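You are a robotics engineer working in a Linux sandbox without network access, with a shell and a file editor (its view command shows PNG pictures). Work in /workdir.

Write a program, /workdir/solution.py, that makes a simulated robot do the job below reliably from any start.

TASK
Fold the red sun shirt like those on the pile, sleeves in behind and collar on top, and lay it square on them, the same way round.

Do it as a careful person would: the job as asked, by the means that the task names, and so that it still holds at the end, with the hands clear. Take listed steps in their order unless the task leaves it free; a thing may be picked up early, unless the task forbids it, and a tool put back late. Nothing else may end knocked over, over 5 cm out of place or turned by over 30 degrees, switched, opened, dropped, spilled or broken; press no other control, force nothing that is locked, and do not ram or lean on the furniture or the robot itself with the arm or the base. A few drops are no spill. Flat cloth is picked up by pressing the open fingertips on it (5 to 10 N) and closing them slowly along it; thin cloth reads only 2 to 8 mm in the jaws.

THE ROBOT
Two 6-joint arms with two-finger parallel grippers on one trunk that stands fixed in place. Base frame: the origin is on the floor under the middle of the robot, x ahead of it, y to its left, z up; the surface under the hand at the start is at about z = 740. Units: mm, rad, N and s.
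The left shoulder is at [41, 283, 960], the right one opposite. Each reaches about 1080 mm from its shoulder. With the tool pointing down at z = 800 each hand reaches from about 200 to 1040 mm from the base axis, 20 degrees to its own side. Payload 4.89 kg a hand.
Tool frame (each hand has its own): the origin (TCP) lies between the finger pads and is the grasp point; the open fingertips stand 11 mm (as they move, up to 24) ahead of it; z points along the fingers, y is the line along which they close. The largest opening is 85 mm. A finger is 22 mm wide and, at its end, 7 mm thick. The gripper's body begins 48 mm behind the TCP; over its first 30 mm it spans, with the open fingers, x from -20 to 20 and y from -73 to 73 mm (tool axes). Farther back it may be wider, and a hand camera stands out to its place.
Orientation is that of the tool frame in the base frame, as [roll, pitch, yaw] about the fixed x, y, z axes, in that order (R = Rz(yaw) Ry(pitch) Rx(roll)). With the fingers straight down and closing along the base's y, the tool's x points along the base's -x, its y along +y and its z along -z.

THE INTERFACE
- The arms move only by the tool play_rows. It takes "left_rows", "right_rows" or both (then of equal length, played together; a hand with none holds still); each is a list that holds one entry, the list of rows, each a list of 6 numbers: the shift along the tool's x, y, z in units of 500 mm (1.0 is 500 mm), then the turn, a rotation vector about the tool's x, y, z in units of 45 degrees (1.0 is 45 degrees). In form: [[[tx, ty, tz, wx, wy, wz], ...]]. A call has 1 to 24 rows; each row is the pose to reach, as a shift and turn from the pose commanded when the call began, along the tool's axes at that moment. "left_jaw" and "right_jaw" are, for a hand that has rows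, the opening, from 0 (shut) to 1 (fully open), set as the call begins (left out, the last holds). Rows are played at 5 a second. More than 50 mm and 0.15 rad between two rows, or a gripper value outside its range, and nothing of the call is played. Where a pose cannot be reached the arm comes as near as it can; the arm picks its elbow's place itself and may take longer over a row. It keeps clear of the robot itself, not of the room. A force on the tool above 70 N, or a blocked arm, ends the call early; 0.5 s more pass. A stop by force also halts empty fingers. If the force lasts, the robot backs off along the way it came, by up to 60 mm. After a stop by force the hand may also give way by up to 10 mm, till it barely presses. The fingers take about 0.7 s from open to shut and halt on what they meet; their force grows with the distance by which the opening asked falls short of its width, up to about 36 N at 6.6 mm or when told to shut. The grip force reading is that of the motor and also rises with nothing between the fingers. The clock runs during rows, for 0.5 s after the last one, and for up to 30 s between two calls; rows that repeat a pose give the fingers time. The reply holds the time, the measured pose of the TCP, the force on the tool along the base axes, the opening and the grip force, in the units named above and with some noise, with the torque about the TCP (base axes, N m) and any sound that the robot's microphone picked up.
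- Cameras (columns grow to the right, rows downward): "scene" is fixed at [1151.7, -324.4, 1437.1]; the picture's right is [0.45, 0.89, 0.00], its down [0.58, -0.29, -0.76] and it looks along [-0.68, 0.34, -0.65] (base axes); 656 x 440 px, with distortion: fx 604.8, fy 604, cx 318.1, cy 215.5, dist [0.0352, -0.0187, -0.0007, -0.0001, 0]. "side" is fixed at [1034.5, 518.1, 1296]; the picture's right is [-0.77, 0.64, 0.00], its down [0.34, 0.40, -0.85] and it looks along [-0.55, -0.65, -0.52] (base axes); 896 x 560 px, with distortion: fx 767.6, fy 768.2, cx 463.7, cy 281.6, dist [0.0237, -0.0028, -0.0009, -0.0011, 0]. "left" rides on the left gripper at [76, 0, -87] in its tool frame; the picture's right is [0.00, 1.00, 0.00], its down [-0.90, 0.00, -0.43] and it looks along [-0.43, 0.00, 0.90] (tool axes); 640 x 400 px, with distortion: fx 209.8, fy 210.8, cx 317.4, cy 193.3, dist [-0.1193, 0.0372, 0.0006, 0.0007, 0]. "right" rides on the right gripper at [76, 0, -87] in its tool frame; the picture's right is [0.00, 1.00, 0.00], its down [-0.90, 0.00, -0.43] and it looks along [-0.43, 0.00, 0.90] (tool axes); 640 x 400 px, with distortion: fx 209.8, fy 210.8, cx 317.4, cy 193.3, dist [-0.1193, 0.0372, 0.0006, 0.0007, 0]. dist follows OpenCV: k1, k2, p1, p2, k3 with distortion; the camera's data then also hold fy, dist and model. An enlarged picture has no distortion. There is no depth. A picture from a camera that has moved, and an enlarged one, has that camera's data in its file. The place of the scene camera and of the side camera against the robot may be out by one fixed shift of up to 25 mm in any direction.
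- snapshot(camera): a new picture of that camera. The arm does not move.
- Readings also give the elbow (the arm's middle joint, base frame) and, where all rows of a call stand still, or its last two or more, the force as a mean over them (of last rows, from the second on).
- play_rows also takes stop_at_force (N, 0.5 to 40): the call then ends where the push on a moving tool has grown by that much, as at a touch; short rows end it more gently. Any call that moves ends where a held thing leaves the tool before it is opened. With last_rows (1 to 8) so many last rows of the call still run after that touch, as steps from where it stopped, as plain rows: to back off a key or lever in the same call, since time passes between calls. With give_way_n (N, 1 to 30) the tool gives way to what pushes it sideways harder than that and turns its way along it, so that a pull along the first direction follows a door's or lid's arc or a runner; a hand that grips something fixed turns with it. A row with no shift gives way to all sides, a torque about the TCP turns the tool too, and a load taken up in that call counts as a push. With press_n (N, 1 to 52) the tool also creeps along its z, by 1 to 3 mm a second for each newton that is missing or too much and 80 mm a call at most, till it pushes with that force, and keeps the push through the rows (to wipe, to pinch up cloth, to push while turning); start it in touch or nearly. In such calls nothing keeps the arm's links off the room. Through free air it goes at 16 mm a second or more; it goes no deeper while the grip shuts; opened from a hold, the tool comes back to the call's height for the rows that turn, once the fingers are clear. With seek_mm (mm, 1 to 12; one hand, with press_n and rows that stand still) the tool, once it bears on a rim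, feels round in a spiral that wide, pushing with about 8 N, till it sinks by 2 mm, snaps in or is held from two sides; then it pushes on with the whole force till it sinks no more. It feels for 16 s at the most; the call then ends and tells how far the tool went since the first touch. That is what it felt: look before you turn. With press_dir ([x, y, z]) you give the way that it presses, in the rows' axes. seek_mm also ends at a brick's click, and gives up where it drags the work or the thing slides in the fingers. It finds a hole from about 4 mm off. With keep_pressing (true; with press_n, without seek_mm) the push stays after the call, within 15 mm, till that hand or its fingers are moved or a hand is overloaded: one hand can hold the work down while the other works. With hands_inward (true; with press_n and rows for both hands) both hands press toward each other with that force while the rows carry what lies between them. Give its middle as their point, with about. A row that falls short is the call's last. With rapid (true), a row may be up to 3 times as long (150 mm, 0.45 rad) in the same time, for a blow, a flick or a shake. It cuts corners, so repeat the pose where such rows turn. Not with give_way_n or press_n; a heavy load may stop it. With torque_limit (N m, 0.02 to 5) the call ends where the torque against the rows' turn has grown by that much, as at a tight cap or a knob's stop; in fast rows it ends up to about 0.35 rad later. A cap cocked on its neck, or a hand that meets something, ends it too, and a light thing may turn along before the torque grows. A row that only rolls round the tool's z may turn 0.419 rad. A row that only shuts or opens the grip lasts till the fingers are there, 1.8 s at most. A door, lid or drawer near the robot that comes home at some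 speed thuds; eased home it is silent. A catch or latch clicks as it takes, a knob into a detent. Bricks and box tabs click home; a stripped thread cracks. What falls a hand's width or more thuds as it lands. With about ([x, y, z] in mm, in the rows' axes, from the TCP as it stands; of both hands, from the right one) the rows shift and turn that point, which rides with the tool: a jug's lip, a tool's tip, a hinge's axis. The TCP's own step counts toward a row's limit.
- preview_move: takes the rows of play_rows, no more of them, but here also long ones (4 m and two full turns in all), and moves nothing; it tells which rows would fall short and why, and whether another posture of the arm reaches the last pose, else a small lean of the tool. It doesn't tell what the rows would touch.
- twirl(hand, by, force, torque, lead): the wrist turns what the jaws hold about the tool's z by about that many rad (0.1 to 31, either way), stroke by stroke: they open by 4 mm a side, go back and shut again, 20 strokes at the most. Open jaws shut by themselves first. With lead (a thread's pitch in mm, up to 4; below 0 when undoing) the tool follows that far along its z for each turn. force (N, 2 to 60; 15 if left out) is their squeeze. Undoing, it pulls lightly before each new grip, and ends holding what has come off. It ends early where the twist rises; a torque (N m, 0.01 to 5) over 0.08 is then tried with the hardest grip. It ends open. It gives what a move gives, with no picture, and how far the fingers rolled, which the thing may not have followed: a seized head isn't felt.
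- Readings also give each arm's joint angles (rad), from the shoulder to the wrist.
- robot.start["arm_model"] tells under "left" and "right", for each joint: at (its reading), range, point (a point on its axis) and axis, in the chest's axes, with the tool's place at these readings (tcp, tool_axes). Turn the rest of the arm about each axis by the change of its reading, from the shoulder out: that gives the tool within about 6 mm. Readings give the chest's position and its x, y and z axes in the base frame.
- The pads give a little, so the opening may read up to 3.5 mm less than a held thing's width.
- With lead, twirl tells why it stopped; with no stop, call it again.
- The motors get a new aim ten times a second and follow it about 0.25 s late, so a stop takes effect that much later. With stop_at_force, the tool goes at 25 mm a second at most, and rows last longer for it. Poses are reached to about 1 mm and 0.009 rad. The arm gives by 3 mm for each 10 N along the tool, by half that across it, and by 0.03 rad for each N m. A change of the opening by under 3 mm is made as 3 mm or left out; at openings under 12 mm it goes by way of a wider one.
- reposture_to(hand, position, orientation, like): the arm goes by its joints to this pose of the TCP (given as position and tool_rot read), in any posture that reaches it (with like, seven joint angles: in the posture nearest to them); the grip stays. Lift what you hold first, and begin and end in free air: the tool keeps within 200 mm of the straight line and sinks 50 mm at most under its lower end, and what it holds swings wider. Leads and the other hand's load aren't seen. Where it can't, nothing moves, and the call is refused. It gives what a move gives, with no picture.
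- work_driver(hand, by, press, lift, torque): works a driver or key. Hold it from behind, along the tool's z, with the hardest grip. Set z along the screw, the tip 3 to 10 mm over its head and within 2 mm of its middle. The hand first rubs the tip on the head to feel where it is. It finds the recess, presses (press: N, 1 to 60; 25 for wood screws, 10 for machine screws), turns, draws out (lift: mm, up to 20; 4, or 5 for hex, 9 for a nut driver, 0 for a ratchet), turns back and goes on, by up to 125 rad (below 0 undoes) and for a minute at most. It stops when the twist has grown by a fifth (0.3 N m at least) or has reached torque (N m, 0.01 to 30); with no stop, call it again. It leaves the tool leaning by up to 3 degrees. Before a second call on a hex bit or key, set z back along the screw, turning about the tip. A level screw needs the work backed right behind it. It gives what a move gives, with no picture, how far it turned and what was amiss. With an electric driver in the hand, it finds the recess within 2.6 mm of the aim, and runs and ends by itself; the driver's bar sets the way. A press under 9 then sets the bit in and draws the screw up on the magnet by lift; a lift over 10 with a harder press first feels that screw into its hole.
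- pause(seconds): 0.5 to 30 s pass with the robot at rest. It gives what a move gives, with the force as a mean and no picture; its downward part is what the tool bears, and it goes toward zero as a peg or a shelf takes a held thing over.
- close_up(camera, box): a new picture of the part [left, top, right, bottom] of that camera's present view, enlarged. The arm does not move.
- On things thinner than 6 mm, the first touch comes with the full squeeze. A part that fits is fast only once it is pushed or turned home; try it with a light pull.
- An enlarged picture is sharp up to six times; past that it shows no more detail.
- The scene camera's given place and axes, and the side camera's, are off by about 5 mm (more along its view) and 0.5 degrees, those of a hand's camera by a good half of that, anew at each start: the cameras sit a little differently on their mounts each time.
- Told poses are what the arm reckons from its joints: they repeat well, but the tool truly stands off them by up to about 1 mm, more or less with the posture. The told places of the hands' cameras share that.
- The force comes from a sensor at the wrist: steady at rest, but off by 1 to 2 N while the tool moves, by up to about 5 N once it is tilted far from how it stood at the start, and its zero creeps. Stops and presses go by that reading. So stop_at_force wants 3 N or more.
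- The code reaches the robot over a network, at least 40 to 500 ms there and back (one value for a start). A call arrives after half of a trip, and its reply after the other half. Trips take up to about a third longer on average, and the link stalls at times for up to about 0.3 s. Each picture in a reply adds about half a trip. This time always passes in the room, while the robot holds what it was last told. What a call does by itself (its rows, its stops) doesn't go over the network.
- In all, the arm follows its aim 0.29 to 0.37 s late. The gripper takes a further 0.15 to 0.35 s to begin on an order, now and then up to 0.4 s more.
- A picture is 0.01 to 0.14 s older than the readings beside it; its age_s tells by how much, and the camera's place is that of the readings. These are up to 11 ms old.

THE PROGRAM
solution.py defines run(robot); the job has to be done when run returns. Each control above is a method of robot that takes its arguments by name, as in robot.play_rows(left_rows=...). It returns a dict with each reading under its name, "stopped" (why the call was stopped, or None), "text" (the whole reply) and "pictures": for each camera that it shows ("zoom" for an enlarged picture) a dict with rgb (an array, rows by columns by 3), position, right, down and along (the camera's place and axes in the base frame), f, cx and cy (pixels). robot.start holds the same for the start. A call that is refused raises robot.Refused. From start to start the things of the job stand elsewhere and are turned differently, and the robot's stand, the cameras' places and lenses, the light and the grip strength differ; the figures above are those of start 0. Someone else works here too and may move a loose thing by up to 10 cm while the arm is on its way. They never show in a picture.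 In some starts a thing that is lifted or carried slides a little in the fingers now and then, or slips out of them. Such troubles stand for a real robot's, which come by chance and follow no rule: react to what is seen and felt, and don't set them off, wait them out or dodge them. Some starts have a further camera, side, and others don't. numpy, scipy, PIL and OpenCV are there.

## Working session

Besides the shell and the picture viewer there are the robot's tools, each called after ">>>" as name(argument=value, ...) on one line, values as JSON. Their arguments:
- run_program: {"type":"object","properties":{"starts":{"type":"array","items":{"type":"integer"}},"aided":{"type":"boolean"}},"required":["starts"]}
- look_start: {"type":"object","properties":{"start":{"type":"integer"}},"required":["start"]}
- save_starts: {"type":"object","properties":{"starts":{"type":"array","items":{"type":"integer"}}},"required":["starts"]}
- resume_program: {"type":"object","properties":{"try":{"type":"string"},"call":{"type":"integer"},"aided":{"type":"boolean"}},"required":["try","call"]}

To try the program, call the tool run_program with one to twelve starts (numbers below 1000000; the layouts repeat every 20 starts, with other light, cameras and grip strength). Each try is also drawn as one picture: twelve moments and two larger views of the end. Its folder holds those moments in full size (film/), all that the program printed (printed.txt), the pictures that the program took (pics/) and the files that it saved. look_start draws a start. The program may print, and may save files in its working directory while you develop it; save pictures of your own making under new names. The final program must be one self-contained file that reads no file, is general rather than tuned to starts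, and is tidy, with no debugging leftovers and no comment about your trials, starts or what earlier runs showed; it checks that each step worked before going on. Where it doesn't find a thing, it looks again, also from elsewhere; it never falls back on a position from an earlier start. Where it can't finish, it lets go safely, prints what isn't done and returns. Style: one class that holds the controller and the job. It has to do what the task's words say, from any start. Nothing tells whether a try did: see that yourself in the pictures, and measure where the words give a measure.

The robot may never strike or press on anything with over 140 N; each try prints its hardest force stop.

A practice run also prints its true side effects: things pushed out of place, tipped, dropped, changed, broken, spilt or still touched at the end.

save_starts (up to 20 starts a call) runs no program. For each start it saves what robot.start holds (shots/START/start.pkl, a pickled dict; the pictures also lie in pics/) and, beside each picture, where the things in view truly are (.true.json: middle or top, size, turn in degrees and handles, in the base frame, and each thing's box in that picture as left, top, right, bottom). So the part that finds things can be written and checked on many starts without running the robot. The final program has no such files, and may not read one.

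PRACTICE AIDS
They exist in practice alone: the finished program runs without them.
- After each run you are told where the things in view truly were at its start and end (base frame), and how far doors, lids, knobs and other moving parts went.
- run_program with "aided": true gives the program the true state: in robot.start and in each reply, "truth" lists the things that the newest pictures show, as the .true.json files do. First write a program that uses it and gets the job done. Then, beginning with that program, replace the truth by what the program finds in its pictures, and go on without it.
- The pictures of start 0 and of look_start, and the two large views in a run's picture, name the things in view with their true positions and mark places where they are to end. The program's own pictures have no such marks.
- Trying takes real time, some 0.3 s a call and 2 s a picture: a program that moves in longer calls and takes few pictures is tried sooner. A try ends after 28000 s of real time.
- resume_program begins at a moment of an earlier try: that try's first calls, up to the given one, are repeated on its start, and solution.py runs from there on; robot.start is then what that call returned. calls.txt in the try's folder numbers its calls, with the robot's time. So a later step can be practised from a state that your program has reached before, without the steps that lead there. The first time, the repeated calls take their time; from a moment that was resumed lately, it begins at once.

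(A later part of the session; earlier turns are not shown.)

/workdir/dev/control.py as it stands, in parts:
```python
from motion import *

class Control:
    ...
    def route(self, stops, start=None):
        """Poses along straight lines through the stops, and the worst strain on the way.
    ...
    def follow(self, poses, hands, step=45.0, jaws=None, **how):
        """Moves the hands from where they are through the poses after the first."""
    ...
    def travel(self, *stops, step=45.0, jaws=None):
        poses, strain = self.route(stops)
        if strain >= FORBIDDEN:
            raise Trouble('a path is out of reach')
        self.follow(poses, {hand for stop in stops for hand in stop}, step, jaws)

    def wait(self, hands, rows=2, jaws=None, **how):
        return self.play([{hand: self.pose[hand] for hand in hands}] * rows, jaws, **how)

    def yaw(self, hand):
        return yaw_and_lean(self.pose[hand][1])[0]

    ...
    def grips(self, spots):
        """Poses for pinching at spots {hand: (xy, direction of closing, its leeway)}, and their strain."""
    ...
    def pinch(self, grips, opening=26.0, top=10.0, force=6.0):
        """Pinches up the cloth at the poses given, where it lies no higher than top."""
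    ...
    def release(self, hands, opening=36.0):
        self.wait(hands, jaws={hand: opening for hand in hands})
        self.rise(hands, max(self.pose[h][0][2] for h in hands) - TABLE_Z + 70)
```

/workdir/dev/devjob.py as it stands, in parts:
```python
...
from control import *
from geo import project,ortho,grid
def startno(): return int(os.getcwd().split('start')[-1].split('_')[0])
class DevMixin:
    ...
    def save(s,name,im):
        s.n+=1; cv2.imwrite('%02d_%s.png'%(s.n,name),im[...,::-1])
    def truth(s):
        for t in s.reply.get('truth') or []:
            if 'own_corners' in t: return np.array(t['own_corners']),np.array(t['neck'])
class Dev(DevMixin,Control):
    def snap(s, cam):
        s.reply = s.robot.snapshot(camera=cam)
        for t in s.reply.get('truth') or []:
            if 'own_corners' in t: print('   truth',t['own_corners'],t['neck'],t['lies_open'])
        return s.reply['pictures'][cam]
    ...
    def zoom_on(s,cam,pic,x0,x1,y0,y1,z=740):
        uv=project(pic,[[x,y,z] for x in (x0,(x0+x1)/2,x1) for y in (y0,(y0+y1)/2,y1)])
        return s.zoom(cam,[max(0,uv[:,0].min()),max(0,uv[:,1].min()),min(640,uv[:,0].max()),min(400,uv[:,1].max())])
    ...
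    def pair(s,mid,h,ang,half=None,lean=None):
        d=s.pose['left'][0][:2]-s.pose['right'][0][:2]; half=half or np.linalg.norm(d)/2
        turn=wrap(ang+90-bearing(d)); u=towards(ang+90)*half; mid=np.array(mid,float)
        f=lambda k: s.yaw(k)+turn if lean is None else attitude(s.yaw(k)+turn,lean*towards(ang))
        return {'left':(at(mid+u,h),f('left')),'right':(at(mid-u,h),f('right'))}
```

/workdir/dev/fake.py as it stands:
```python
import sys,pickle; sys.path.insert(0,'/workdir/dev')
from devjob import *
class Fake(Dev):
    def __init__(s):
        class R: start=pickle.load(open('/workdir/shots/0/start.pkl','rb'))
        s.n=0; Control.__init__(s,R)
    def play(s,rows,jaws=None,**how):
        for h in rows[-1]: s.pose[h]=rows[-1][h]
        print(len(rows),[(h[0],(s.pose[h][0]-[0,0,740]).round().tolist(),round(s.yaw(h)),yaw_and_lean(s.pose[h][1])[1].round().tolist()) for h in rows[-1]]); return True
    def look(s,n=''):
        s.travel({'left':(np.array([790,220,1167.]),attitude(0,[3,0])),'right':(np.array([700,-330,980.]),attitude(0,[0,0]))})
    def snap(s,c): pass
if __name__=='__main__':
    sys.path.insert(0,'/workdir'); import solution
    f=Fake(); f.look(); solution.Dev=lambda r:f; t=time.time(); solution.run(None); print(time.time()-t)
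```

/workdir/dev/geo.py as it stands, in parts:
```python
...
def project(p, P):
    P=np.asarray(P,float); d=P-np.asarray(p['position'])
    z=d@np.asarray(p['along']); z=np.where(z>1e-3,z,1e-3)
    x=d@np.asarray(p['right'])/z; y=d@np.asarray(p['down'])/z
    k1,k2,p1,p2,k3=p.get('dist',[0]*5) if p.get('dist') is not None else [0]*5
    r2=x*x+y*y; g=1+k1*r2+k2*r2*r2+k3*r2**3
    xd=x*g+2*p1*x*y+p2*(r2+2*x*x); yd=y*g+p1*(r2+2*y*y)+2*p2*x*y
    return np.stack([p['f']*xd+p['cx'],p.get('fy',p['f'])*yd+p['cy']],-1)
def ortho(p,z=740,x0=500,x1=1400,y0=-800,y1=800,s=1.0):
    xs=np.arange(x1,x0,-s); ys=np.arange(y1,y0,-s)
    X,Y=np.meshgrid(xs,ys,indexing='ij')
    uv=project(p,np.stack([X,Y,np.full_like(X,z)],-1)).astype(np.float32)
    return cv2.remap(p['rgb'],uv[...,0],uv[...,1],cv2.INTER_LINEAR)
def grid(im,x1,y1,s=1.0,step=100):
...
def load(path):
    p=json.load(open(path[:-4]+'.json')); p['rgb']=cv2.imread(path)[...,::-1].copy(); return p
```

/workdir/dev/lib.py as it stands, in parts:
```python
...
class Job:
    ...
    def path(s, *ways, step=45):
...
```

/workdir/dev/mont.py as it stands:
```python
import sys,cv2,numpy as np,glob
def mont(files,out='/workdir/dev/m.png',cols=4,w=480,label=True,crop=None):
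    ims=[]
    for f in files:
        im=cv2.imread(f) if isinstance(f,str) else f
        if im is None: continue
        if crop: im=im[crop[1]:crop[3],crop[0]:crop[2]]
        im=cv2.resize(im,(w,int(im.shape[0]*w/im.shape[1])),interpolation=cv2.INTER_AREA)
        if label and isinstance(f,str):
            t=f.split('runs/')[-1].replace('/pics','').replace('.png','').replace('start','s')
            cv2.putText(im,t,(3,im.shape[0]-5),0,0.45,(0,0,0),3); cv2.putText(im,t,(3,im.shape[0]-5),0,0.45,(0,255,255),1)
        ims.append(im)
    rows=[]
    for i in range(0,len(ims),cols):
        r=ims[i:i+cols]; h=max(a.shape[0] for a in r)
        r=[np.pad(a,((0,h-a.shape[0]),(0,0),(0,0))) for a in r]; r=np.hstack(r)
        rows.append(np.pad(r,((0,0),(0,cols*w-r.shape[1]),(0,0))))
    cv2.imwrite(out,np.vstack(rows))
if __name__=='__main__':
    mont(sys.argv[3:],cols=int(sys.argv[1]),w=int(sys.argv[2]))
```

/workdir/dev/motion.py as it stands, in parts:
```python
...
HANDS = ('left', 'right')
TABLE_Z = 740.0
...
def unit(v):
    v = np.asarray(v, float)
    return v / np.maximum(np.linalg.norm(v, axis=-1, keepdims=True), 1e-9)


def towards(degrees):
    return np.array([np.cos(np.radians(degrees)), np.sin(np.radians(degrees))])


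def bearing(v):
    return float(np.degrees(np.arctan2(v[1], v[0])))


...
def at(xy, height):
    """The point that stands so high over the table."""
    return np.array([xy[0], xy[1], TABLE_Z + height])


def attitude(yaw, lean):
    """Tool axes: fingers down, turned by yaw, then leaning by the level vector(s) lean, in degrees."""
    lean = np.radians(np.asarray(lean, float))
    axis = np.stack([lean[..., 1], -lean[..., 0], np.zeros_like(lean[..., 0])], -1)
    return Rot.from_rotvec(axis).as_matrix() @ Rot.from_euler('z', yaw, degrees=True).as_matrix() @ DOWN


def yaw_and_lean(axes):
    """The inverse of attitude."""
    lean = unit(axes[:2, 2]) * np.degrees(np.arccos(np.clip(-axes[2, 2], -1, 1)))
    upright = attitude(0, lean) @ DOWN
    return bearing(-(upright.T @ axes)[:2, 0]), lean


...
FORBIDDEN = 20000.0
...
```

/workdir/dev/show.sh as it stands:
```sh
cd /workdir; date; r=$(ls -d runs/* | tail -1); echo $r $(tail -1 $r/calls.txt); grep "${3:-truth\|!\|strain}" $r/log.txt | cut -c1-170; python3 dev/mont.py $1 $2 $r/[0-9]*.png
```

View /workdir/dev/m.png

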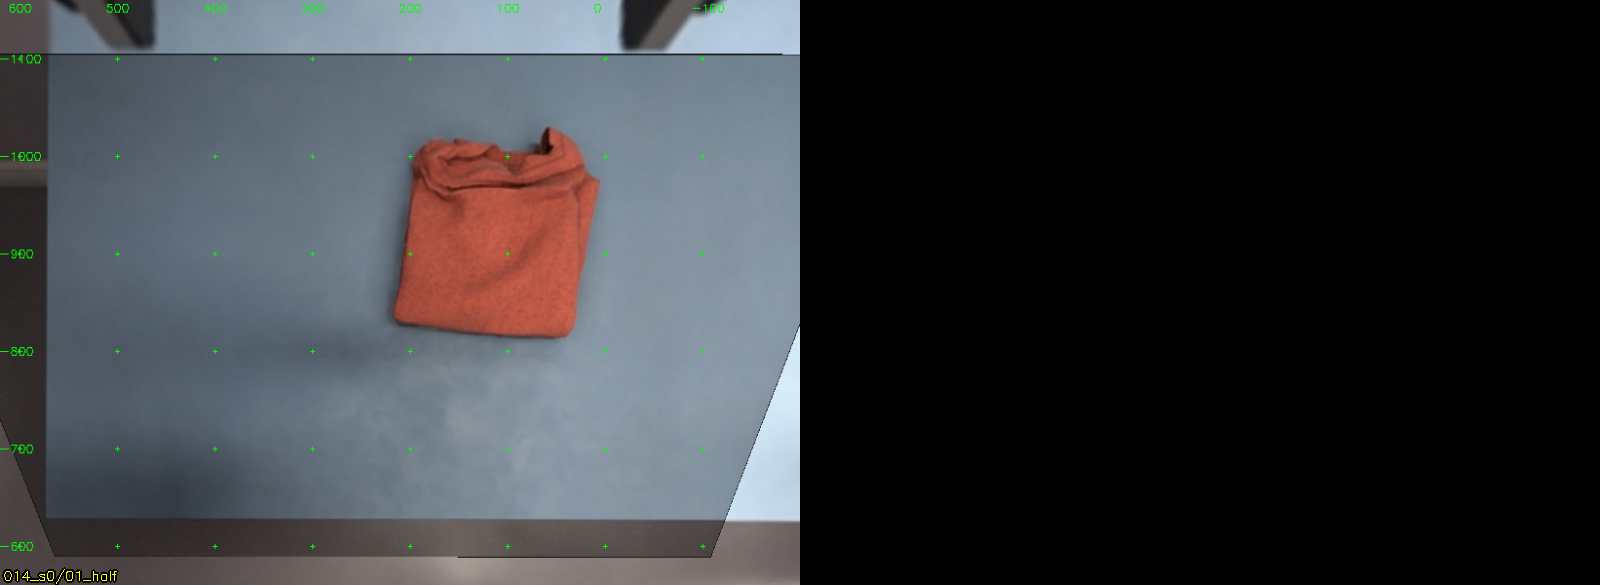

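```bash
cd /workdir; cat > solution.py <<'EOF'
import sys; sys.path.insert(0,'/workdir/dev')
from devjob import *
def run(robot):
    j=Dev(robot)
    ang=-6; a=towards(ang); edge=np.array([820,122.])
    j.travel({'left':(np.array([700,420,1100.]),attitude(0,[0,0]))})
    R='right'
    g={R:(at(edge+a*14,4),attitude(ang+90,20*a))}
    j.pinch(g,opening=42,top=25)
    j.travel({R:(at(edge+a*40,90),attitude(ang+90,10*a))},{R:(at(edge+a*120,200),attitude(ang+90,10*a))},{R:(at(edge+a*80,300),attitude(ang+90,0*a))},step=30)
    j.save('hang',j.snap('left')['rgb'])
    phi=17; b=towards(phi); c=np.array([838,-353.]); near=c-114*b
    j.travel({R:(at([900,-100],300),0)},{R:(at(near+b*230,290),attitude(phi-90,20*b))},step=35)
    if robot: j.save('hang',j.snap('side')['rgb'])
    j.travel({R:(at(near+b*260,230),attitude(phi-90,35*b))},{R:(at(near+b*150,140),attitude(phi-90,45*b))},{R:(at(near+b*60,80),attitude(phi-90,55*b))},{R:(at(near+b*18,56),attitude(phi-90,60*b))},step=22)
    if robot: j.save('laid',j.snap('side')['rgb'])
    j.wait([R],jaws={R:36})
    j.travel({R:(at(near-b*50,80),attitude(phi-90,55*b))},{R:(at(near-b*50,160),phi-90)},step=22)
    j.travel({R:(at([790,-353],260),attitude(0,[0,0]))},jaws={R:85})
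    if robot:
        p=j.snap(R); j.save('pile',j.zoom_on(R,p,680,1000,-520,-190,782)['rgb']); j.save('side',j.snap('side')['rgb'])
EOF
sed -i "s/def snap(s,c): pass/def snap(s,c): return {'rgb':None}\n    def save(s,*a): pass/" dev/fake.py; python3 dev/fake.py | tail -30
```

```text
6 [('r', [700.0, -330.0, 240.0], 0, [0.0, 0.0]), ('l', [790.0, 220.0, 427.0], 0, [3.0, -0.0])]
6 [('l', [700.0, 420.0, 360.0], 0, [0.0, 0.0])]
15 [('r', [834.0, 121.0, 39.0], 84, [20.0, -2.0])]
3 [('r', [834.0, 121.0, -4.0], 84, [20.0, -2.0])]
2 [('r', [834.0, 121.0, -4.0], 84, [20.0, -2.0])]Traceback (most recent call last):
  File "/workdir/dev/fake.py", line 16, in <module>
    f=Fake(); f.look(); solution.Dev=lambda r:f; t=time.time(); solution.run(None); print(time.time()-t)
                                                                ~~~~~~~~~~~~^^^^^^
  File "/workdir/solution.py", line 10, in run
    j.travel({R:(at(edge+a*40,90),attitude(ang+90,10*a))},{R:(at(edge+a*120,200),attitude(ang+90,10*a))},{R:(at(edge+a*80,300),attitude(ang+90,0*a))},step=30)
    ~~~~~~~~^^^^^^^^^^^^^^^^^^^^^^^^^^^^^^^^^^^^^^^^^^^^^^^^^^^^^^^^^^^^^^^^^^^^^^^^^^^^^^^^^^^^^^^^^^^^^^^^^^^^^^^^^^^^^^^^^^^^^^^^^^^^^^^^^^^^^^^^^^^^^^^^^^
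  File "/workdir/dev/control.py", line 127, in travel
    raise Trouble('a path is out of reach')
motion.Trouble: a path is out of reach
```

```bash
cd /workdir; python3 - <<'EOF'
s=open('solution.py').read()
s=s.replace("j.travel({R:(at(edge+a*40,90),attitude(ang+90,10*a))},{R:(at(edge+a*120,200),attitude(ang+90,10*a))},{R:(at(edge+a*80,300),attitude(ang+90,0*a))},step=30)","j.travel({R:(at(edge+a*40,90),attitude(ang+90,20*a))},{R:(at(edge+a*100,200),ang+90)},{R:(at(edge+a*80,300),ang+90)},step=30)")
s=s.replace("attitude(phi-90,20*b))},step=35)","attitude(phi-90,30*b))},step=35)")
open('solution.py','w').write(s)
EOF
python3 dev/fake.py | tail -30
```

```text
6 [('r', [700.0, -330.0, 240.0], 0, [0.0, 0.0]), ('l', [790.0, 220.0, 427.0], 0, [3.0, -0.0])]
6 [('l', [700.0, 420.0, 360.0], 0, [0.0, 0.0])]
15 [('r', [834.0, 121.0, 39.0], 84, [20.0, -2.0])]
3 [('r', [834.0, 121.0, -4.0], 84, [20.0, -2.0])]
2 [('r', [834.0, 121.0, -4.0], 84, [20.0, -2.0])]
14 [('r', [900.0, 114.0, 300.0], 84, [30.0, 19.0])]
24 [('r', [949.0, -319.0, 290.0], -73, [29.0, 9.0])]
22 [('r', [746.0, -381.0, 56.0], -73, [57.0, 18.0])]
2 [('r', [746.0, -381.0, 56.0], -73, [57.0, 18.0])]
8 [('r', [681.0, -401.0, 160.0], -73, [25.0, 6.0])]
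12 [('r', [790.0, -353.0, 260.0], 0, [0.0, 0.0])]
0.02848672866821289
```

>>> resume_program(try="014_start0", call=91)

```text
start 0: the program ran to its end; ended at 230 s after 16 calls; force stops 0; side effects: none; picture: runs/015_start0/film.png
truly, at the start (base frame, mm): red sun shirt middle [822.0, 9.0, 766.0], its own corners (two of the hem, then the upper outer ends) [[840.0, 1.0, 741.0], [806.0, 60.0, 741.0], [784.0, 96.0, 745.0], [888.0, -64.0, 741.0]], the middle of its top edge [822.0, 124.0, 741.0], 24% lying open; folded sun shirt middle [832.0, -353.0, 771.0], turned -72.0 degrees; folded sun shirt middle [845.0, -353.0, 750.0], turned -74.0 degrees
truly, at the end (base frame, mm): red sun shirt middle [831.0, -358.0, 800.0], its own corners (two of the hem, then the upper outer ends) [[927.0, -340.0, 795.0], [922.0, -259.0, 793.0], [830.0, -369.0, 810.0], [871.0, -314.0, 797.0]], the middle of its top edge [925.0, -325.0, 795.0], 26% lying open; folded sun shirt middle [829.0, -353.0, 771.0], turned -72.0 degrees; folded sun shirt middle [842.0, -354.0, 750.0], turned -74.0 degrees
```

```bash
cd /workdir; bash dev/show.sh 3 640 .
```

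```text
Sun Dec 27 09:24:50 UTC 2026
runs/015_start0 107 229.6 s snapshot
  play 6  t 193.6 L [699, 420, 360] lean0 e1 w85.0  real 3
  play 15  t 197.4 R [834, 121, 40] lean20 e1 w42.5  real 3
  play 3 {'stop_at_force': 4} t 199.8 R [834, 121, 8] lean20 e12 w42.5  real 9
  play 2 {'press_n': 6.0} t 205.9 R [834, 121, 5] lean20 e3 w5.9  real 35
  play 13  t 209.4 R [899, 112, 297] lean35 e3 w3.9  real 18
  play 24  t 215.3 R [949, -319, 290] lean30 e1 w3.5  real 26
  play 22  t 220.9 R [747, -380, 56] lean60 e1 w3.5  real 36
  play 2  t 223.2 R [747, -380, 57] lean60 e2 w35.9  real 14
  play 8  t 225.7 R [680, -401, 158] lean25 e2 w35.5  real 7
  play 12  t 228.9 R [791, -353, 261] lean0 e1 w84.6  real 2
```

View /workdir/dev/m.png

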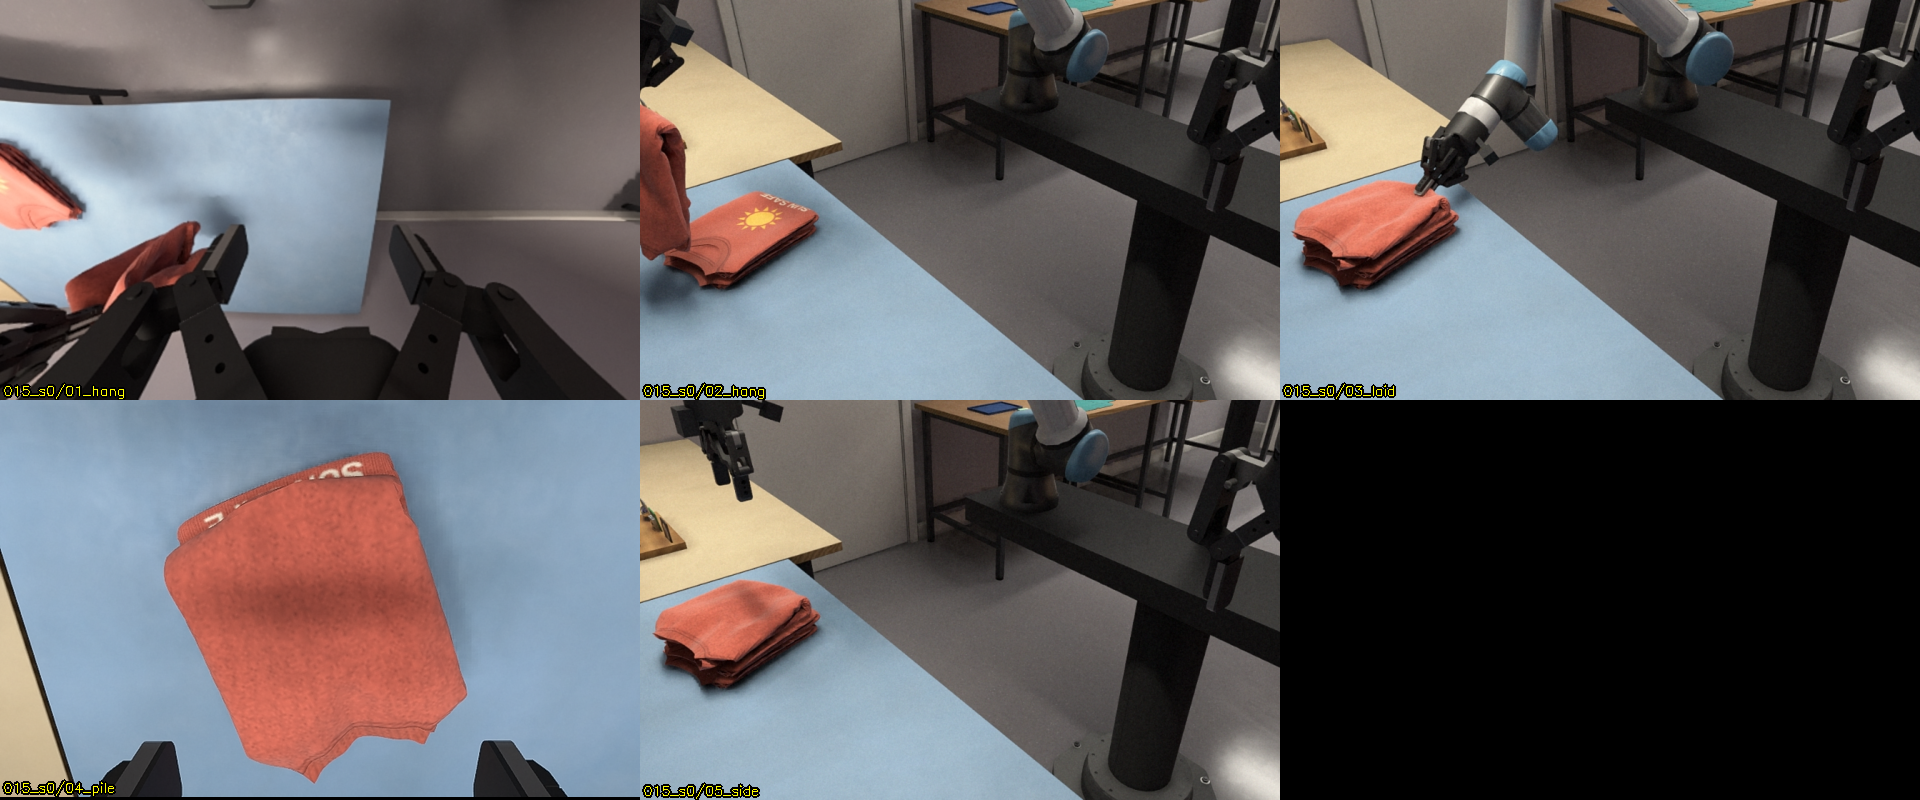

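```bash
cd /workdir; cp solution.py dev/exp_transfer.py
cat > dev/t2.py <<'EOF'
import pickle,numpy as np,cv2
from geo import *
from mont import mont
ims=[]
for k in range(20):
    s=pickle.load(open('/workdir/shots/%d/start.pkl'%k,'rb'))
    if k==0: print(s.keys(), {a:(b if a!='rgb' else b.shape) for a,b in s['pictures']['left'].items()})
    for cam in('left','right'):
        p=s['pictures'][cam]; o=ortho(p,750,560,1300,-660,660,2)
        uv=project(p,[[822,9,790],[700,250,740]]).astype(int)
        c=[p['rgb'][max(0,v-4):v+5,max(0,u-4):u+5].reshape(-1,3).mean(0).round().astype(int).tolist() if 0<u<640 and 0<v<400 else None for u,v in uv]
        print(k,cam,np.round(p['position']),c)
        if cam=='right': ims.append(o[...,::-1])
mont(ims,cols=4,w=480)
EOF
cd dev; python3 t2.py
```

```text
dict_keys(['stopped', 'text', 'time', 'left_position', 'left_tool_rot', 'left_ft_force', 'left_ft_torque', 'left_width', 'left_grasp_force', 'left_joint angles', 'left_elbow', 'right_position', 'right_tool_rot', 'right_ft_force', 'right_ft_torque', 'right_width', 'right_grasp_force', 'right_joint angles', 'right_elbow', 'chest position', 'chest axes', 'pictures', 'arm_model']) {'position': array([ 485.8,  213.9, 1181. ]), 'right': array([-6.e-04,  1.e+00, -2.e-04]), 'down': array([9.029e-01, 6.000e-04, 4.299e-01]), 'along': array([ 0.4299, -0.    , -0.9029]), 'f': 209.8, 'cx': 317.4, 'cy': 193.3, 'fy': 210.8, 'dist': array([-0.1193,  0.0372,  0.0006,  0.0007,  0.    ]), 'model': 'radial', 'age_s': 0.055, 'rgb': (400, 640, 3)}
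0 left [ 486.  214. 1181.] [[41, 41, 47], [204, 224, 237]]
0 right [ 619. -276. 1112.] [[211, 117, 101], [124, 150, 174]]
1 left [ 577.  359. 1170.] [[254, 166, 147], [192, 223, 249]]
1 right [ 512. -228. 1137.] [[49, 49, 49], [135, 162, 187]]
2 left [ 505.  270. 1157.] [[215, 138, 123], [182, 216, 244]]
2 right [ 431. -237. 1144.] [[22, 18, 17], [148, 170, 190]]
3 left [ 415.  271. 1167.] [[40, 42, 51], [232, 255, 255]]
3 right [ 560. -325. 1118.] [[232, 130, 110], [136, 162, 184]]
4 left [ 436.  227. 1174.] [[41, 47, 60], [210, 255, 255]]
4 right [ 534. -242. 1092.] [[217, 123, 106], [132, 156, 180]]
5 left [ 454.  295. 1091.] [[37, 32, 36], [193, 227, 255]]
5 right [ 549. -243. 1125.] [[233, 124, 106], [136, 158, 182]]
6 left [ 525.  320. 1147.] [[224, 157, 141], [180, 211, 231]]
6 right [ 584. -219. 1133.] [[225, 128, 109], [147, 177, 206]]
7 left [ 508.  296. 1126.] [[253, 158, 141], [188, 217, 245]]
7 right [ 484. -294. 1148.] [[246, 131, 108], [154, 177, 196]]
8 left [ 443.  209. 1122.] [[53, 42, 45], [165, 194, 214]]
8 right [ 536. -208. 1154.] [[114, 69, 63], [126, 160, 190]]
9 left [ 441.  217. 1115.] [[33, 36, 43], [175, 211, 234]]
9 right [ 518. -278. 1190.] [[197, 104, 87], [114, 133, 151]]
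10 left [ 441.  215. 1170.] [[44, 41, 48], [193, 221, 241]]
10 right [ 492. -268. 1099.] [[219, 121, 101], [135, 158, 178]]
11 left [ 502.  316. 1122.] [[255, 164, 142], [191, 218, 239]]
11 right [ 518. -253. 1180.] [[175, 96, 79], [121, 143, 162]]
12 left [ 581.  230. 1096.] [[232, 139, 122], [152, 182, 212]]
12 right [ 522. -192. 1165.] [[38, 37, 39], [126, 155, 182]]
13 left [ 496.  276. 1180.] [[149, 89, 81], [186, 222, 252]]
13 right [ 454. -185. 1186.] [[51, 40, 42], [143, 170, 196]]
14 left [ 572.  293. 1118.] [[254, 159, 141], [178, 211, 242]]
14 right [ 588. -328. 1189.] [[221, 122, 106], [135, 164, 192]]
15 left [ 511.  241. 1132.] [[71, 70, 73], [154, 183, 204]]
15 right [ 575. -339. 1085.] [[223, 134, 118], [134, 166, 194]]
16 left [ 604.  356. 1125.] [[254, 156, 137], [180, 213, 242]]
16 right [ 469. -273. 1082.] [[19, 19, 19], [147, 180, 211]]
17 left [ 559.  286. 1091.] [[212, 127, 108], [143, 173, 195]]
17 right [ 434. -233. 1180.] [[42, 37, 38], [147, 173, 200]]
18 left [ 533.  320. 1190.] [[255, 185, 161], [215, 247, 254]]
18 right [ 570. -257. 1136.] [[209, 114, 98], [125, 150, 173]]
19 left [ 532.  213. 1175.] [[49, 47, 55], [230, 254, 254]]
19 right [ 532. -231. 1115.] [[69, 42, 37], [133, 158, 182]]
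```

View /workdir/dev/m.png

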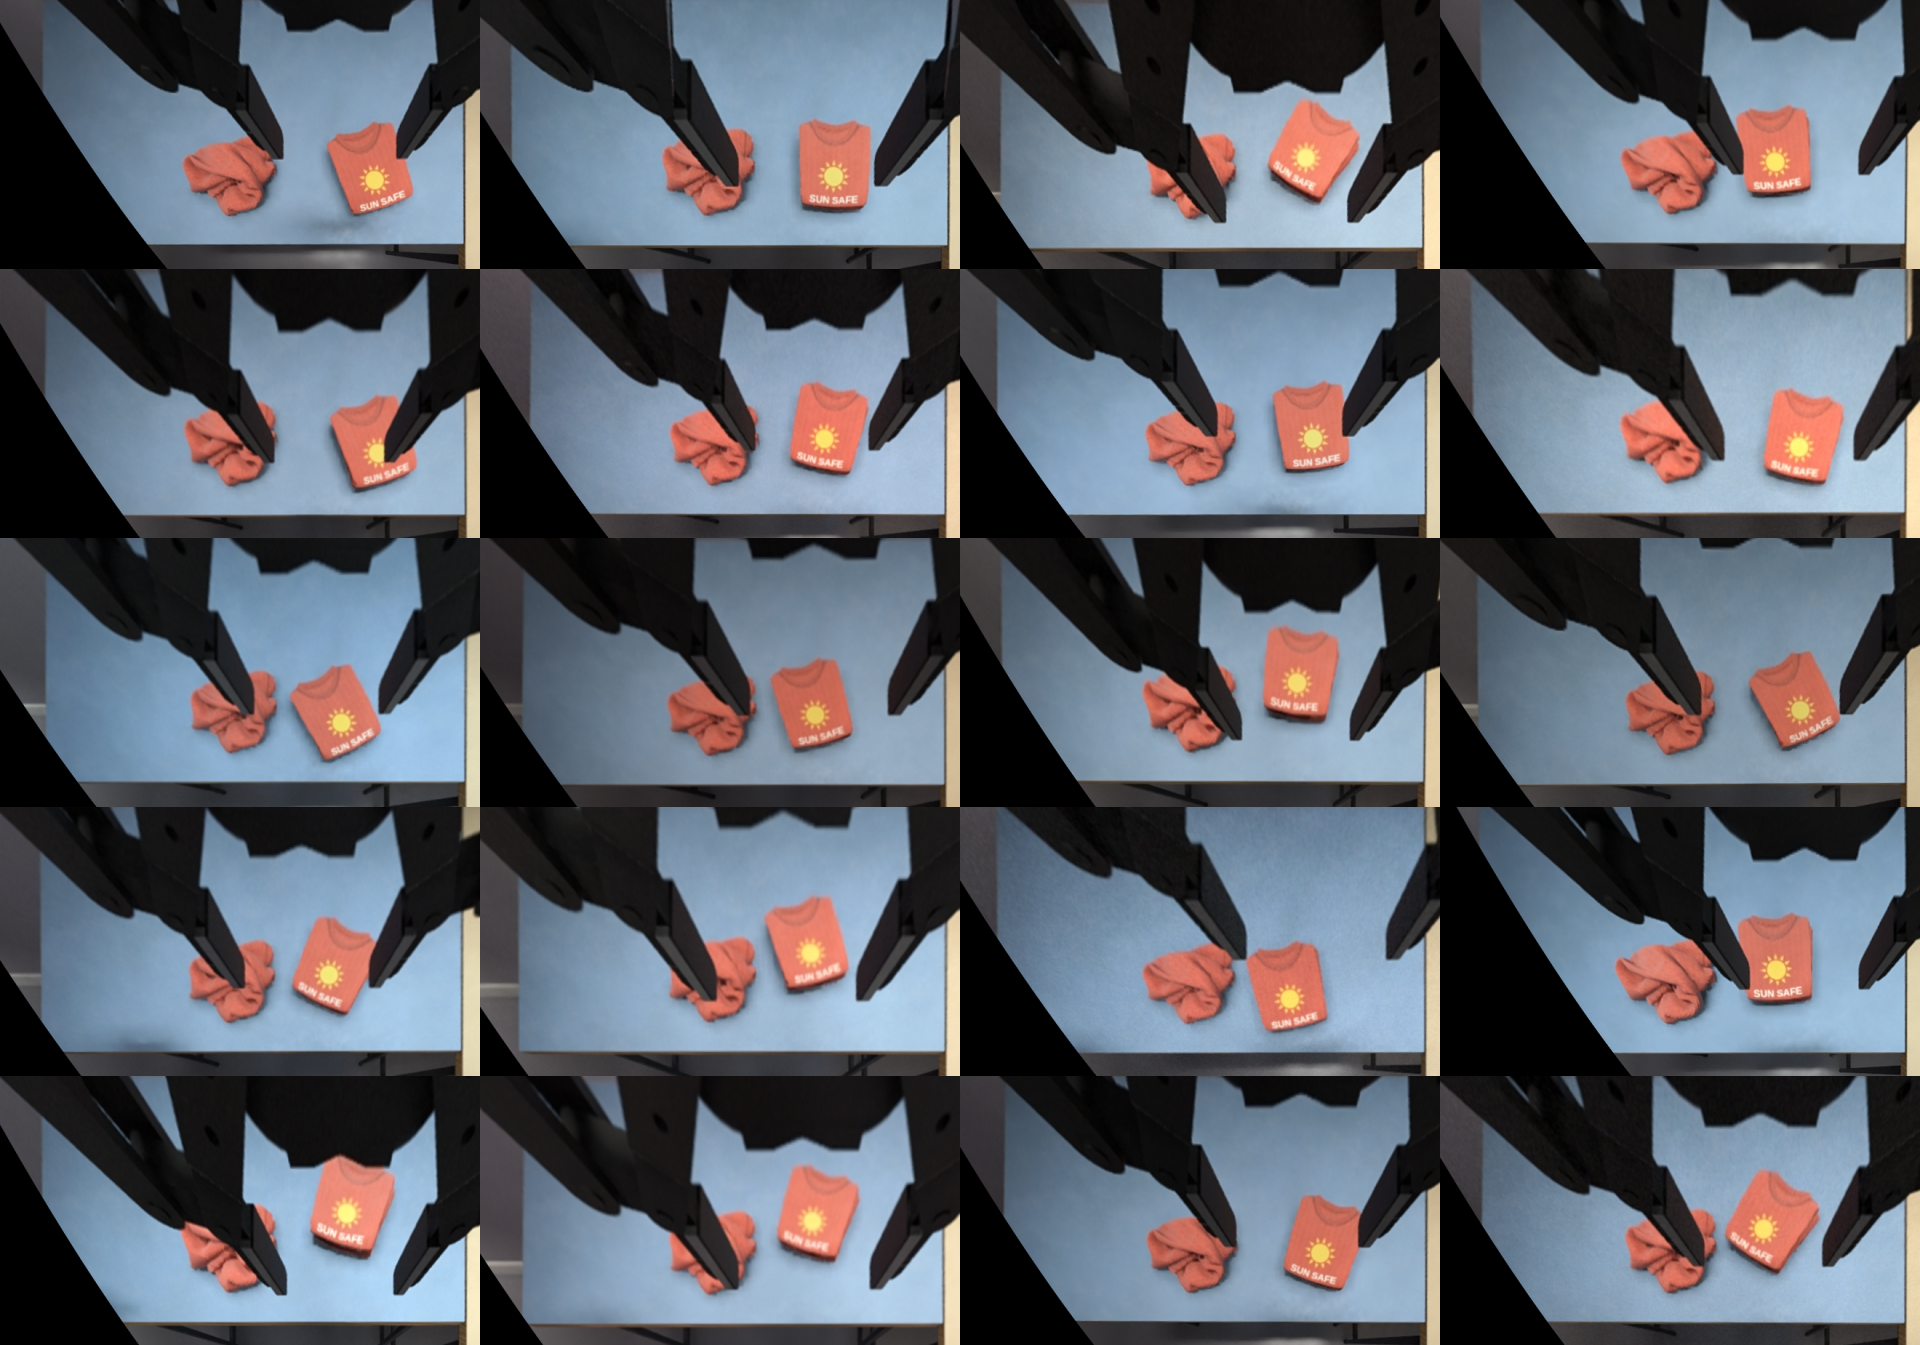

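```bash
cd /workdir; cat > dev/vision.py <<'EOF'
from motion import *
from scipy import ndimage

PIXEL = 2.0
GRID = np.stack(np.meshgrid(np.arange(560, 1300, PIXEL), np.arange(-660, 660, PIXEL), indexing='ij'), -1)


def project(picture, points):
    """The pixels at which a picture shows points of the base frame."""
    offset = np.asarray(points, float) - picture['position']
    depth = np.maximum(offset @ picture['along'], 1e-3)
    x, y = offset @ picture['right'] / depth, offset @ picture['down'] / depth
    k1, k2, p1, p2, k3 = picture.get('dist', np.zeros(5))
    r2 = x * x + y * y
    gain = 1 + r2 * (k1 + r2 * (k2 + r2 * k3))
    u = x * gain + 2 * p1 * x * y + p2 * (r2 + 2 * x * x)
    v = y * gain + 2 * p2 * x * y + p1 * (r2 + 2 * y * y)
    return np.stack([picture['f'] * u + picture['cx'], picture.get('fy', picture['f']) * v + picture['cy']], -1)


def plan_view(picture, height, grid=GRID):
    """The picture redrawn on a grid that lies so high over the table."""
    points = np.concatenate([grid, np.full(grid.shape[:2] + (1,), TABLE_Z + height)], -1)
    pixels = project(picture, points).astype(np.float32)
    return cv2.remap(picture['rgb'], pixels[..., 0], pixels[..., 1], cv2.INTER_LINEAR).astype(np.float32)


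def disc(radius):
    return cv2.getStructuringElement(cv2.MORPH_ELLIPSE, (2 * int(radius / PIXEL) + 1,) * 2)


def morph(mask, how, radius):
    return cv2.morphologyEx(mask.astype(np.uint8), how, disc(radius)) > 0


def colours(view):
    """Masks of the red cloth, of its yellow sun and of the bare table."""
    r, g, b = view[..., 0], view[..., 1], view[..., 2]
    red = (r - g > 0.14 * r + 4) & (r - b > 0.16 * r + 4) & (g - b < 0.7 * (r - g))
    yellow = (g - b > 0.3 * g + 10) & (r > 0.9 * g)
    table = (b - r > 0.06 * b + 3) & (b > 45)
    return red, yellow, table


def blobs(mask, least):
    """The parts of a mask that cover at least so many square mm, largest first."""
    labels, count = ndimage.label(mask)
    sizes = np.bincount(labels.ravel())[1:] * PIXEL ** 2
    return [labels == k + 1 for k in np.argsort(-sizes) if sizes[k] >= least]


def cloth_mask(view):
    red, yellow, table = colours(view)
    cloth = morph(red | yellow & morph(red, cv2.MORPH_DILATE, 30), cv2.MORPH_CLOSE, 4)
    return morph(ndimage.binary_fill_holes(cloth), cv2.MORPH_OPEN, 2)


def corner(points, direction, depth=30.0):
    """A spot just inside the cloth where it reaches farthest in a direction."""
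    tip = points[np.argmax(points @ direction)]
    return points[np.linalg.norm(points - tip, axis=1) < depth].mean(0)
EOF
python3 - <<'EOF'
s=open('/workdir/dev/control.py').read()
s=s.replace("self.follow(poses, {hand for stop in stops for hand in stop}, step, jaws)","self.follow(poses, [h for h in HANDS if any(h in stop for stop in stops)], step, jaws)")
s=s.replace("from motion import *","from vision import *")
open('/workdir/dev/control.py','w').write(s)
s=open('/workdir/dev/devjob.py').read()
s=s.replace("from geo import project,ortho,grid","from geo import ortho,grid")
open('/workdir/dev/devjob.py','w').write(s)
EOF
cat > dev/blind.py <<'EOF'
from devjob import *
LOOK={'left':(np.array([800,200,1170.]),attitude(0,[8,0])),'right':(np.array([760,-330,990.]),attitude(0,[0,0]))}
class Blind(Dev):
    pile=None
    def survey(s,name):
        s.travel(LOOK,jaws={'left':85,'right':85})
        p=s.snap('left'); view=plan_view(p,6)
        parts=blobs(cloth_mask(view),6000)
        if s.pile is None:
            parts=sorted(parts[:2],key=lambda m:GRID[m][:,1].mean()); s.pile=parts[0]
            s.pile_y=GRID[s.pile][:,1].max()+20
        m=blobs(cloth_mask(view)&~morph(s.pile,cv2.MORPH_DILATE,10),6000)[0]
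        pts=GRID[m]; lo,hi=pts.min(0)-25,pts.max(0)+25
        z=s.zoom_on('left',p,lo[0],hi[0],lo[1],hi[1])
        tr=s.truth()
        pickle.dump(dict(p=p,z=z,truth=tr,name=name,pile=s.pile,held=getattr(s,'held',None)),open('st%02d.pkl'%(s.n+1),'wb'))
        o=ortho(z,745,560,1160,-240,620); o2=ortho(p,745,560,1160,-240,620); k=cv2.erode((o.sum(2)>0).astype('u1'),np.ones((3,3)))==0; o[k]=o2[k]
        if tr:
            for q,c in zip([*tr[0],tr[1]],[(0,255,0),(0,255,0),(0,0,255),(0,0,255),(255,255,255)]): cv2.circle(o,(int(620-q[1]),int(1160-q[0])),5,c,2)
        s.save(name,o)
        return pts
    def strip(s,spot):
        g,c=s.grips({'left':(spot,90,90)}); s.pinch({'left':g['left']},top=30)
        y=s.yaw('left')
        s.travel({'left':(at(spot,60),y)},{'left':(at([830,(spot[1]+100)/2],400),y)},{'left':(at([830,-30],560),y)})
        y0=max(-50,s.pile_y+70)
        s.travel({'left':(at([830,y0],520),y)},{'left':(at([830,y0+380],110),y)},{'left':(at([830,min(500,y0+520)],18),y)})
        s.release(['left']); s.held=None
    def spread(s,spots,mid_pts):
        g,c=s.grips({h:(spots[h],bearing(spots['left']-spots['right']),60) for h in HANDS})
        print('grip strain',c)
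        s.pinch(g,top=15)
        mid=(spots['left']+spots['right'])/2; half=np.linalg.norm(spots['left']-spots['right'])/2
        ang0=bearing(spots['left']-spots['right'])-90
        ym=lambda half:max(90,s.pile_y+40+half)
        hang=np.array([800,ym(half)])
        s.travel(s.pair(mid+unit(hang-mid)*30,80,ang0,half*0.97),s.pair(hang,330,-5,half*.95),s.pair(hang,455,-5,half*.95))
        s.play([s.pair(hang,455,-5,h,0) if 0 else {k:(at(hang+sg*towards(85)*h,455),s.pose[k][1]) for k,sg in (('left',1),('right',-1))} for h in np.linspace(half*.95,275,8)[1:]],stop_at_force=3)
        half=np.linalg.norm(s.pose['left'][0]-s.pose['right'][0])/2-6
        print('taut',2*half,[s.reply[h+'_width'] for h in HANDS],[s.reply[h+'_ft_force'] for h in HANDS])
        y=ym(half)
        for x in range(1060,900,-15):
            stops=[s.pair([850,y],455,-5,half),s.pair([x,y],445,-5,half),s.pair([x-10,y],395,-5,half),s.pair([725,y+25],70,-5,half),s.pair([668,y+30],18,-5,half,30)]
            if s.route(stops)[1]<FORBIDDEN: break
        print('touch down x',x,'y',y)
        s.travel(*stops,step=48)
        s.held=[s.pose[h][0][:2] for h in HANDS]
        s.release(HANDS)
    def go(s):
        pts=s.survey('heap')
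        s.strip(corner(pts,towards(startno()*30%360*0.75-45)))
        pts=s.survey('strip')
        if startno()%3:
            s.strip(corner(pts,towards(-90)))
            pts=s.survey('strip')
        s.spread({'left':corner(pts,towards(90)),'right':corner(pts,towards(-90))},pts)
        for k in range(4):
            pts=s.survey('pair')
            ok={h:pts[np.linalg.norm(pts-s.arms[h]['base'][:2],axis=1)<1050] for h in HANDS}
            s.spread({'left':corner(ok['left'],towards(45)),'right':corner(ok['right'],towards(-55))},pts)
        s.survey('pair')
EOF
cat > solution.py <<'EOF'
import sys; sys.path.insert(0,'/workdir/dev')
from blind import *
def run(robot):
    try: Blind(robot).go()
    except Exception:
        import traceback; print(traceback.format_exc())
EOF
cat > dev/t3.py <<'EOF'
from blind import *
import blind
class F(Blind):
    def __init__(s):
        class R: start=pickle.load(open('/workdir/shots/0/start.pkl','rb'))
        s.n=0; Control.__init__(s,R); s.pile_y=-200
    def play(s,rows,jaws=None,**how):
        if how.get('stop_at_force')==3: rows=rows[:2]
        for h in rows[-1]: s.pose[h]=rows[-1][h]
        print(len(rows),[(h[0],(s.pose[h][0]-[0,0,740]).round().tolist(),round(s.yaw(h)),yaw_and_lean(s.pose[h][1])[1].round().tolist()) for h in rows[-1]]); return True
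f=F(); f.travel(LOOK); f.strip(np.array([860,-70.])); f.travel(LOOK)
t=time.time();f.spread({'left':np.array([830,450.]),'right':np.array([830,20.])},None); f.travel(LOOK);print(time.time()-t)
f.spread({'left':np.array([1000,270.]),'right':np.array([1000,-30.])},None); f.travel(LOOK)
EOF
cd dev; python3 t3.py
```

```text
6 [('l', [800.0, 200.0, 430.0], 0, [8.0, -0.0]), ('r', [760.0, -330.0, 250.0], 0, [0.0, 0.0])]
12 [('l', [860.0, -70.0, 44.0], -10, [10.0, -2.0])]
3 [('l', [860.0, -70.0, -4.0], -10, [10.0, -2.0])]
2 [('l', [860.0, -70.0, -4.0], -10, [10.0, -2.0])]
14 [('l', [830.0, -30.0, 560.0], -10, [35.0, -20.0])]
19 [('l', [830.0, 470.0, 18.0], -10, [0.0, 0.0])]
2 [('l', [830.0, 470.0, 18.0], -10, [0.0, 0.0])]
2 [('l', [830.0, 470.0, 88.0], -10, [0.0, 0.0])]
10 [('l', [800.0, 200.0, 430.0], 0, [8.0, -0.0]), ('r', [760.0, -330.0, 250.0], 0, [0.0, 0.0])]
grip strain 0.0
12 [('l', [830.0, 450.0, 29.0], 0, [0.0, 0.0]), ('r', [830.0, 20.0, 29.0], 0, [0.0, 0.0])]
3 [('l', [830.0, 450.0, -4.0], 0, [0.0, 0.0])]
2 [('l', [830.0, 450.0, -4.0], 0, [0.0, 0.0])]
3 [('r', [830.0, 20.0, -4.0], 0, [0.0, 0.0])]
2 [('r', [830.0, 20.0, -4.0], 0, [0.0, 0.0])]
16 [('l', [818.0, 293.0, 455.0], -5, [10.0, -2.0]), ('r', [782.0, -113.0, 455.0], -5, [9.0, 4.0])]
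2 [('l', [820.0, 314.0, 455.0], -5, [10.0, -2.0]), ('r', [780.0, -134.0, 455.0], -5, [9.0, 4.0])]
taut 436.92857142857144 [85.0, 85.0] [[0.0, 0.0, 0.0], [0.0, 0.0, 0.0]]
touch down x 1060 y 90
24 [('l', [744.0, 333.0, 70.0], -5, [0.0, 0.0]), ('r', [706.0, -103.0, 70.0], -5, [0.0, 0.0])]
4 [('l', [687.0, 338.0, 18.0], -5, [30.0, -3.0]), ('r', [649.0, -98.0, 18.0], -5, [30.0, -3.0])]
2 [('l', [687.0, 338.0, 18.0], -5, [30.0, -3.0]), ('r', [649.0, -98.0, 18.0], -5, [30.0, -3.0])]
3 [('l', [687.0, 338.0, 88.0], -5, [15.0, -2.0]), ('r', [649.0, -98.0, 88.0], -5, [14.0, -4.0])]
10 [('l', [800.0, 200.0, 430.0], 0, [8.0, -0.0]), ('r', [760.0, -330.0, 250.0], 0, [0.0, 0.0])]
0.19181203842163086
grip strain 29.140245349015046
12 [('l', [1000.0, 270.0, 29.0], 0, [15.0, -0.0]), ('r', [1000.0, -30.0, 29.0], 10, [30.0, 5.0])]
3 [('l', [1000.0, 270.0, -4.0], 0, [15.0, -0.0])]
2 [('l', [1000.0, 270.0, -4.0], 0, [15.0, -0.0])]
3 [('r', [1000.0, -30.0, -4.0], 10, [30.0, 5.0])]
2 [('r', [1000.0, -30.0, -4.0], 10, [30.0, 5.0])]
14 [('l', [812.0, 232.0, 455.0], -5, [10.0, -2.0]), ('r', [788.0, -52.0, 455.0], 5, [13.0, 7.0])]
2 [('l', [816.0, 270.0, 455.0], -5, [10.0, -2.0]), ('r', [784.0, -90.0, 455.0], 5, [13.0, 7.0])]
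taut 348.71428571428567 [85.0, 85.0] [[0.0, 0.0, 0.0], [0.0, 0.0, 0.0]]
touch down x 1060 y 90
24 [('l', [740.0, 289.0, 70.0], -5, [0.0, 0.0]), ('r', [710.0, -59.0, 70.0], 5, [0.0, 0.0])]
4 [('l', [683.0, 294.0, 18.0], -5, [30.0, -3.0]), ('r', [653.0, -54.0, 18.0], 5, [30.0, -3.0])]
2 [('l', [683.0, 294.0, 18.0], -5, [30.0, -3.0]), ('r', [653.0, -54.0, 18.0], 5, [30.0, -3.0])]
3 [('l', [683.0, 294.0, 88.0], -5, [15.0, -3.0]), ('r', [653.0, -54.0, 88.0], 5, [14.0, -3.0])]
10 [('l', [800.0, 200.0, 430.0], 0, [8.0, 0.0]), ('r', [760.0, -330.0, 250.0], 0, [0.0, 0.0])]
```

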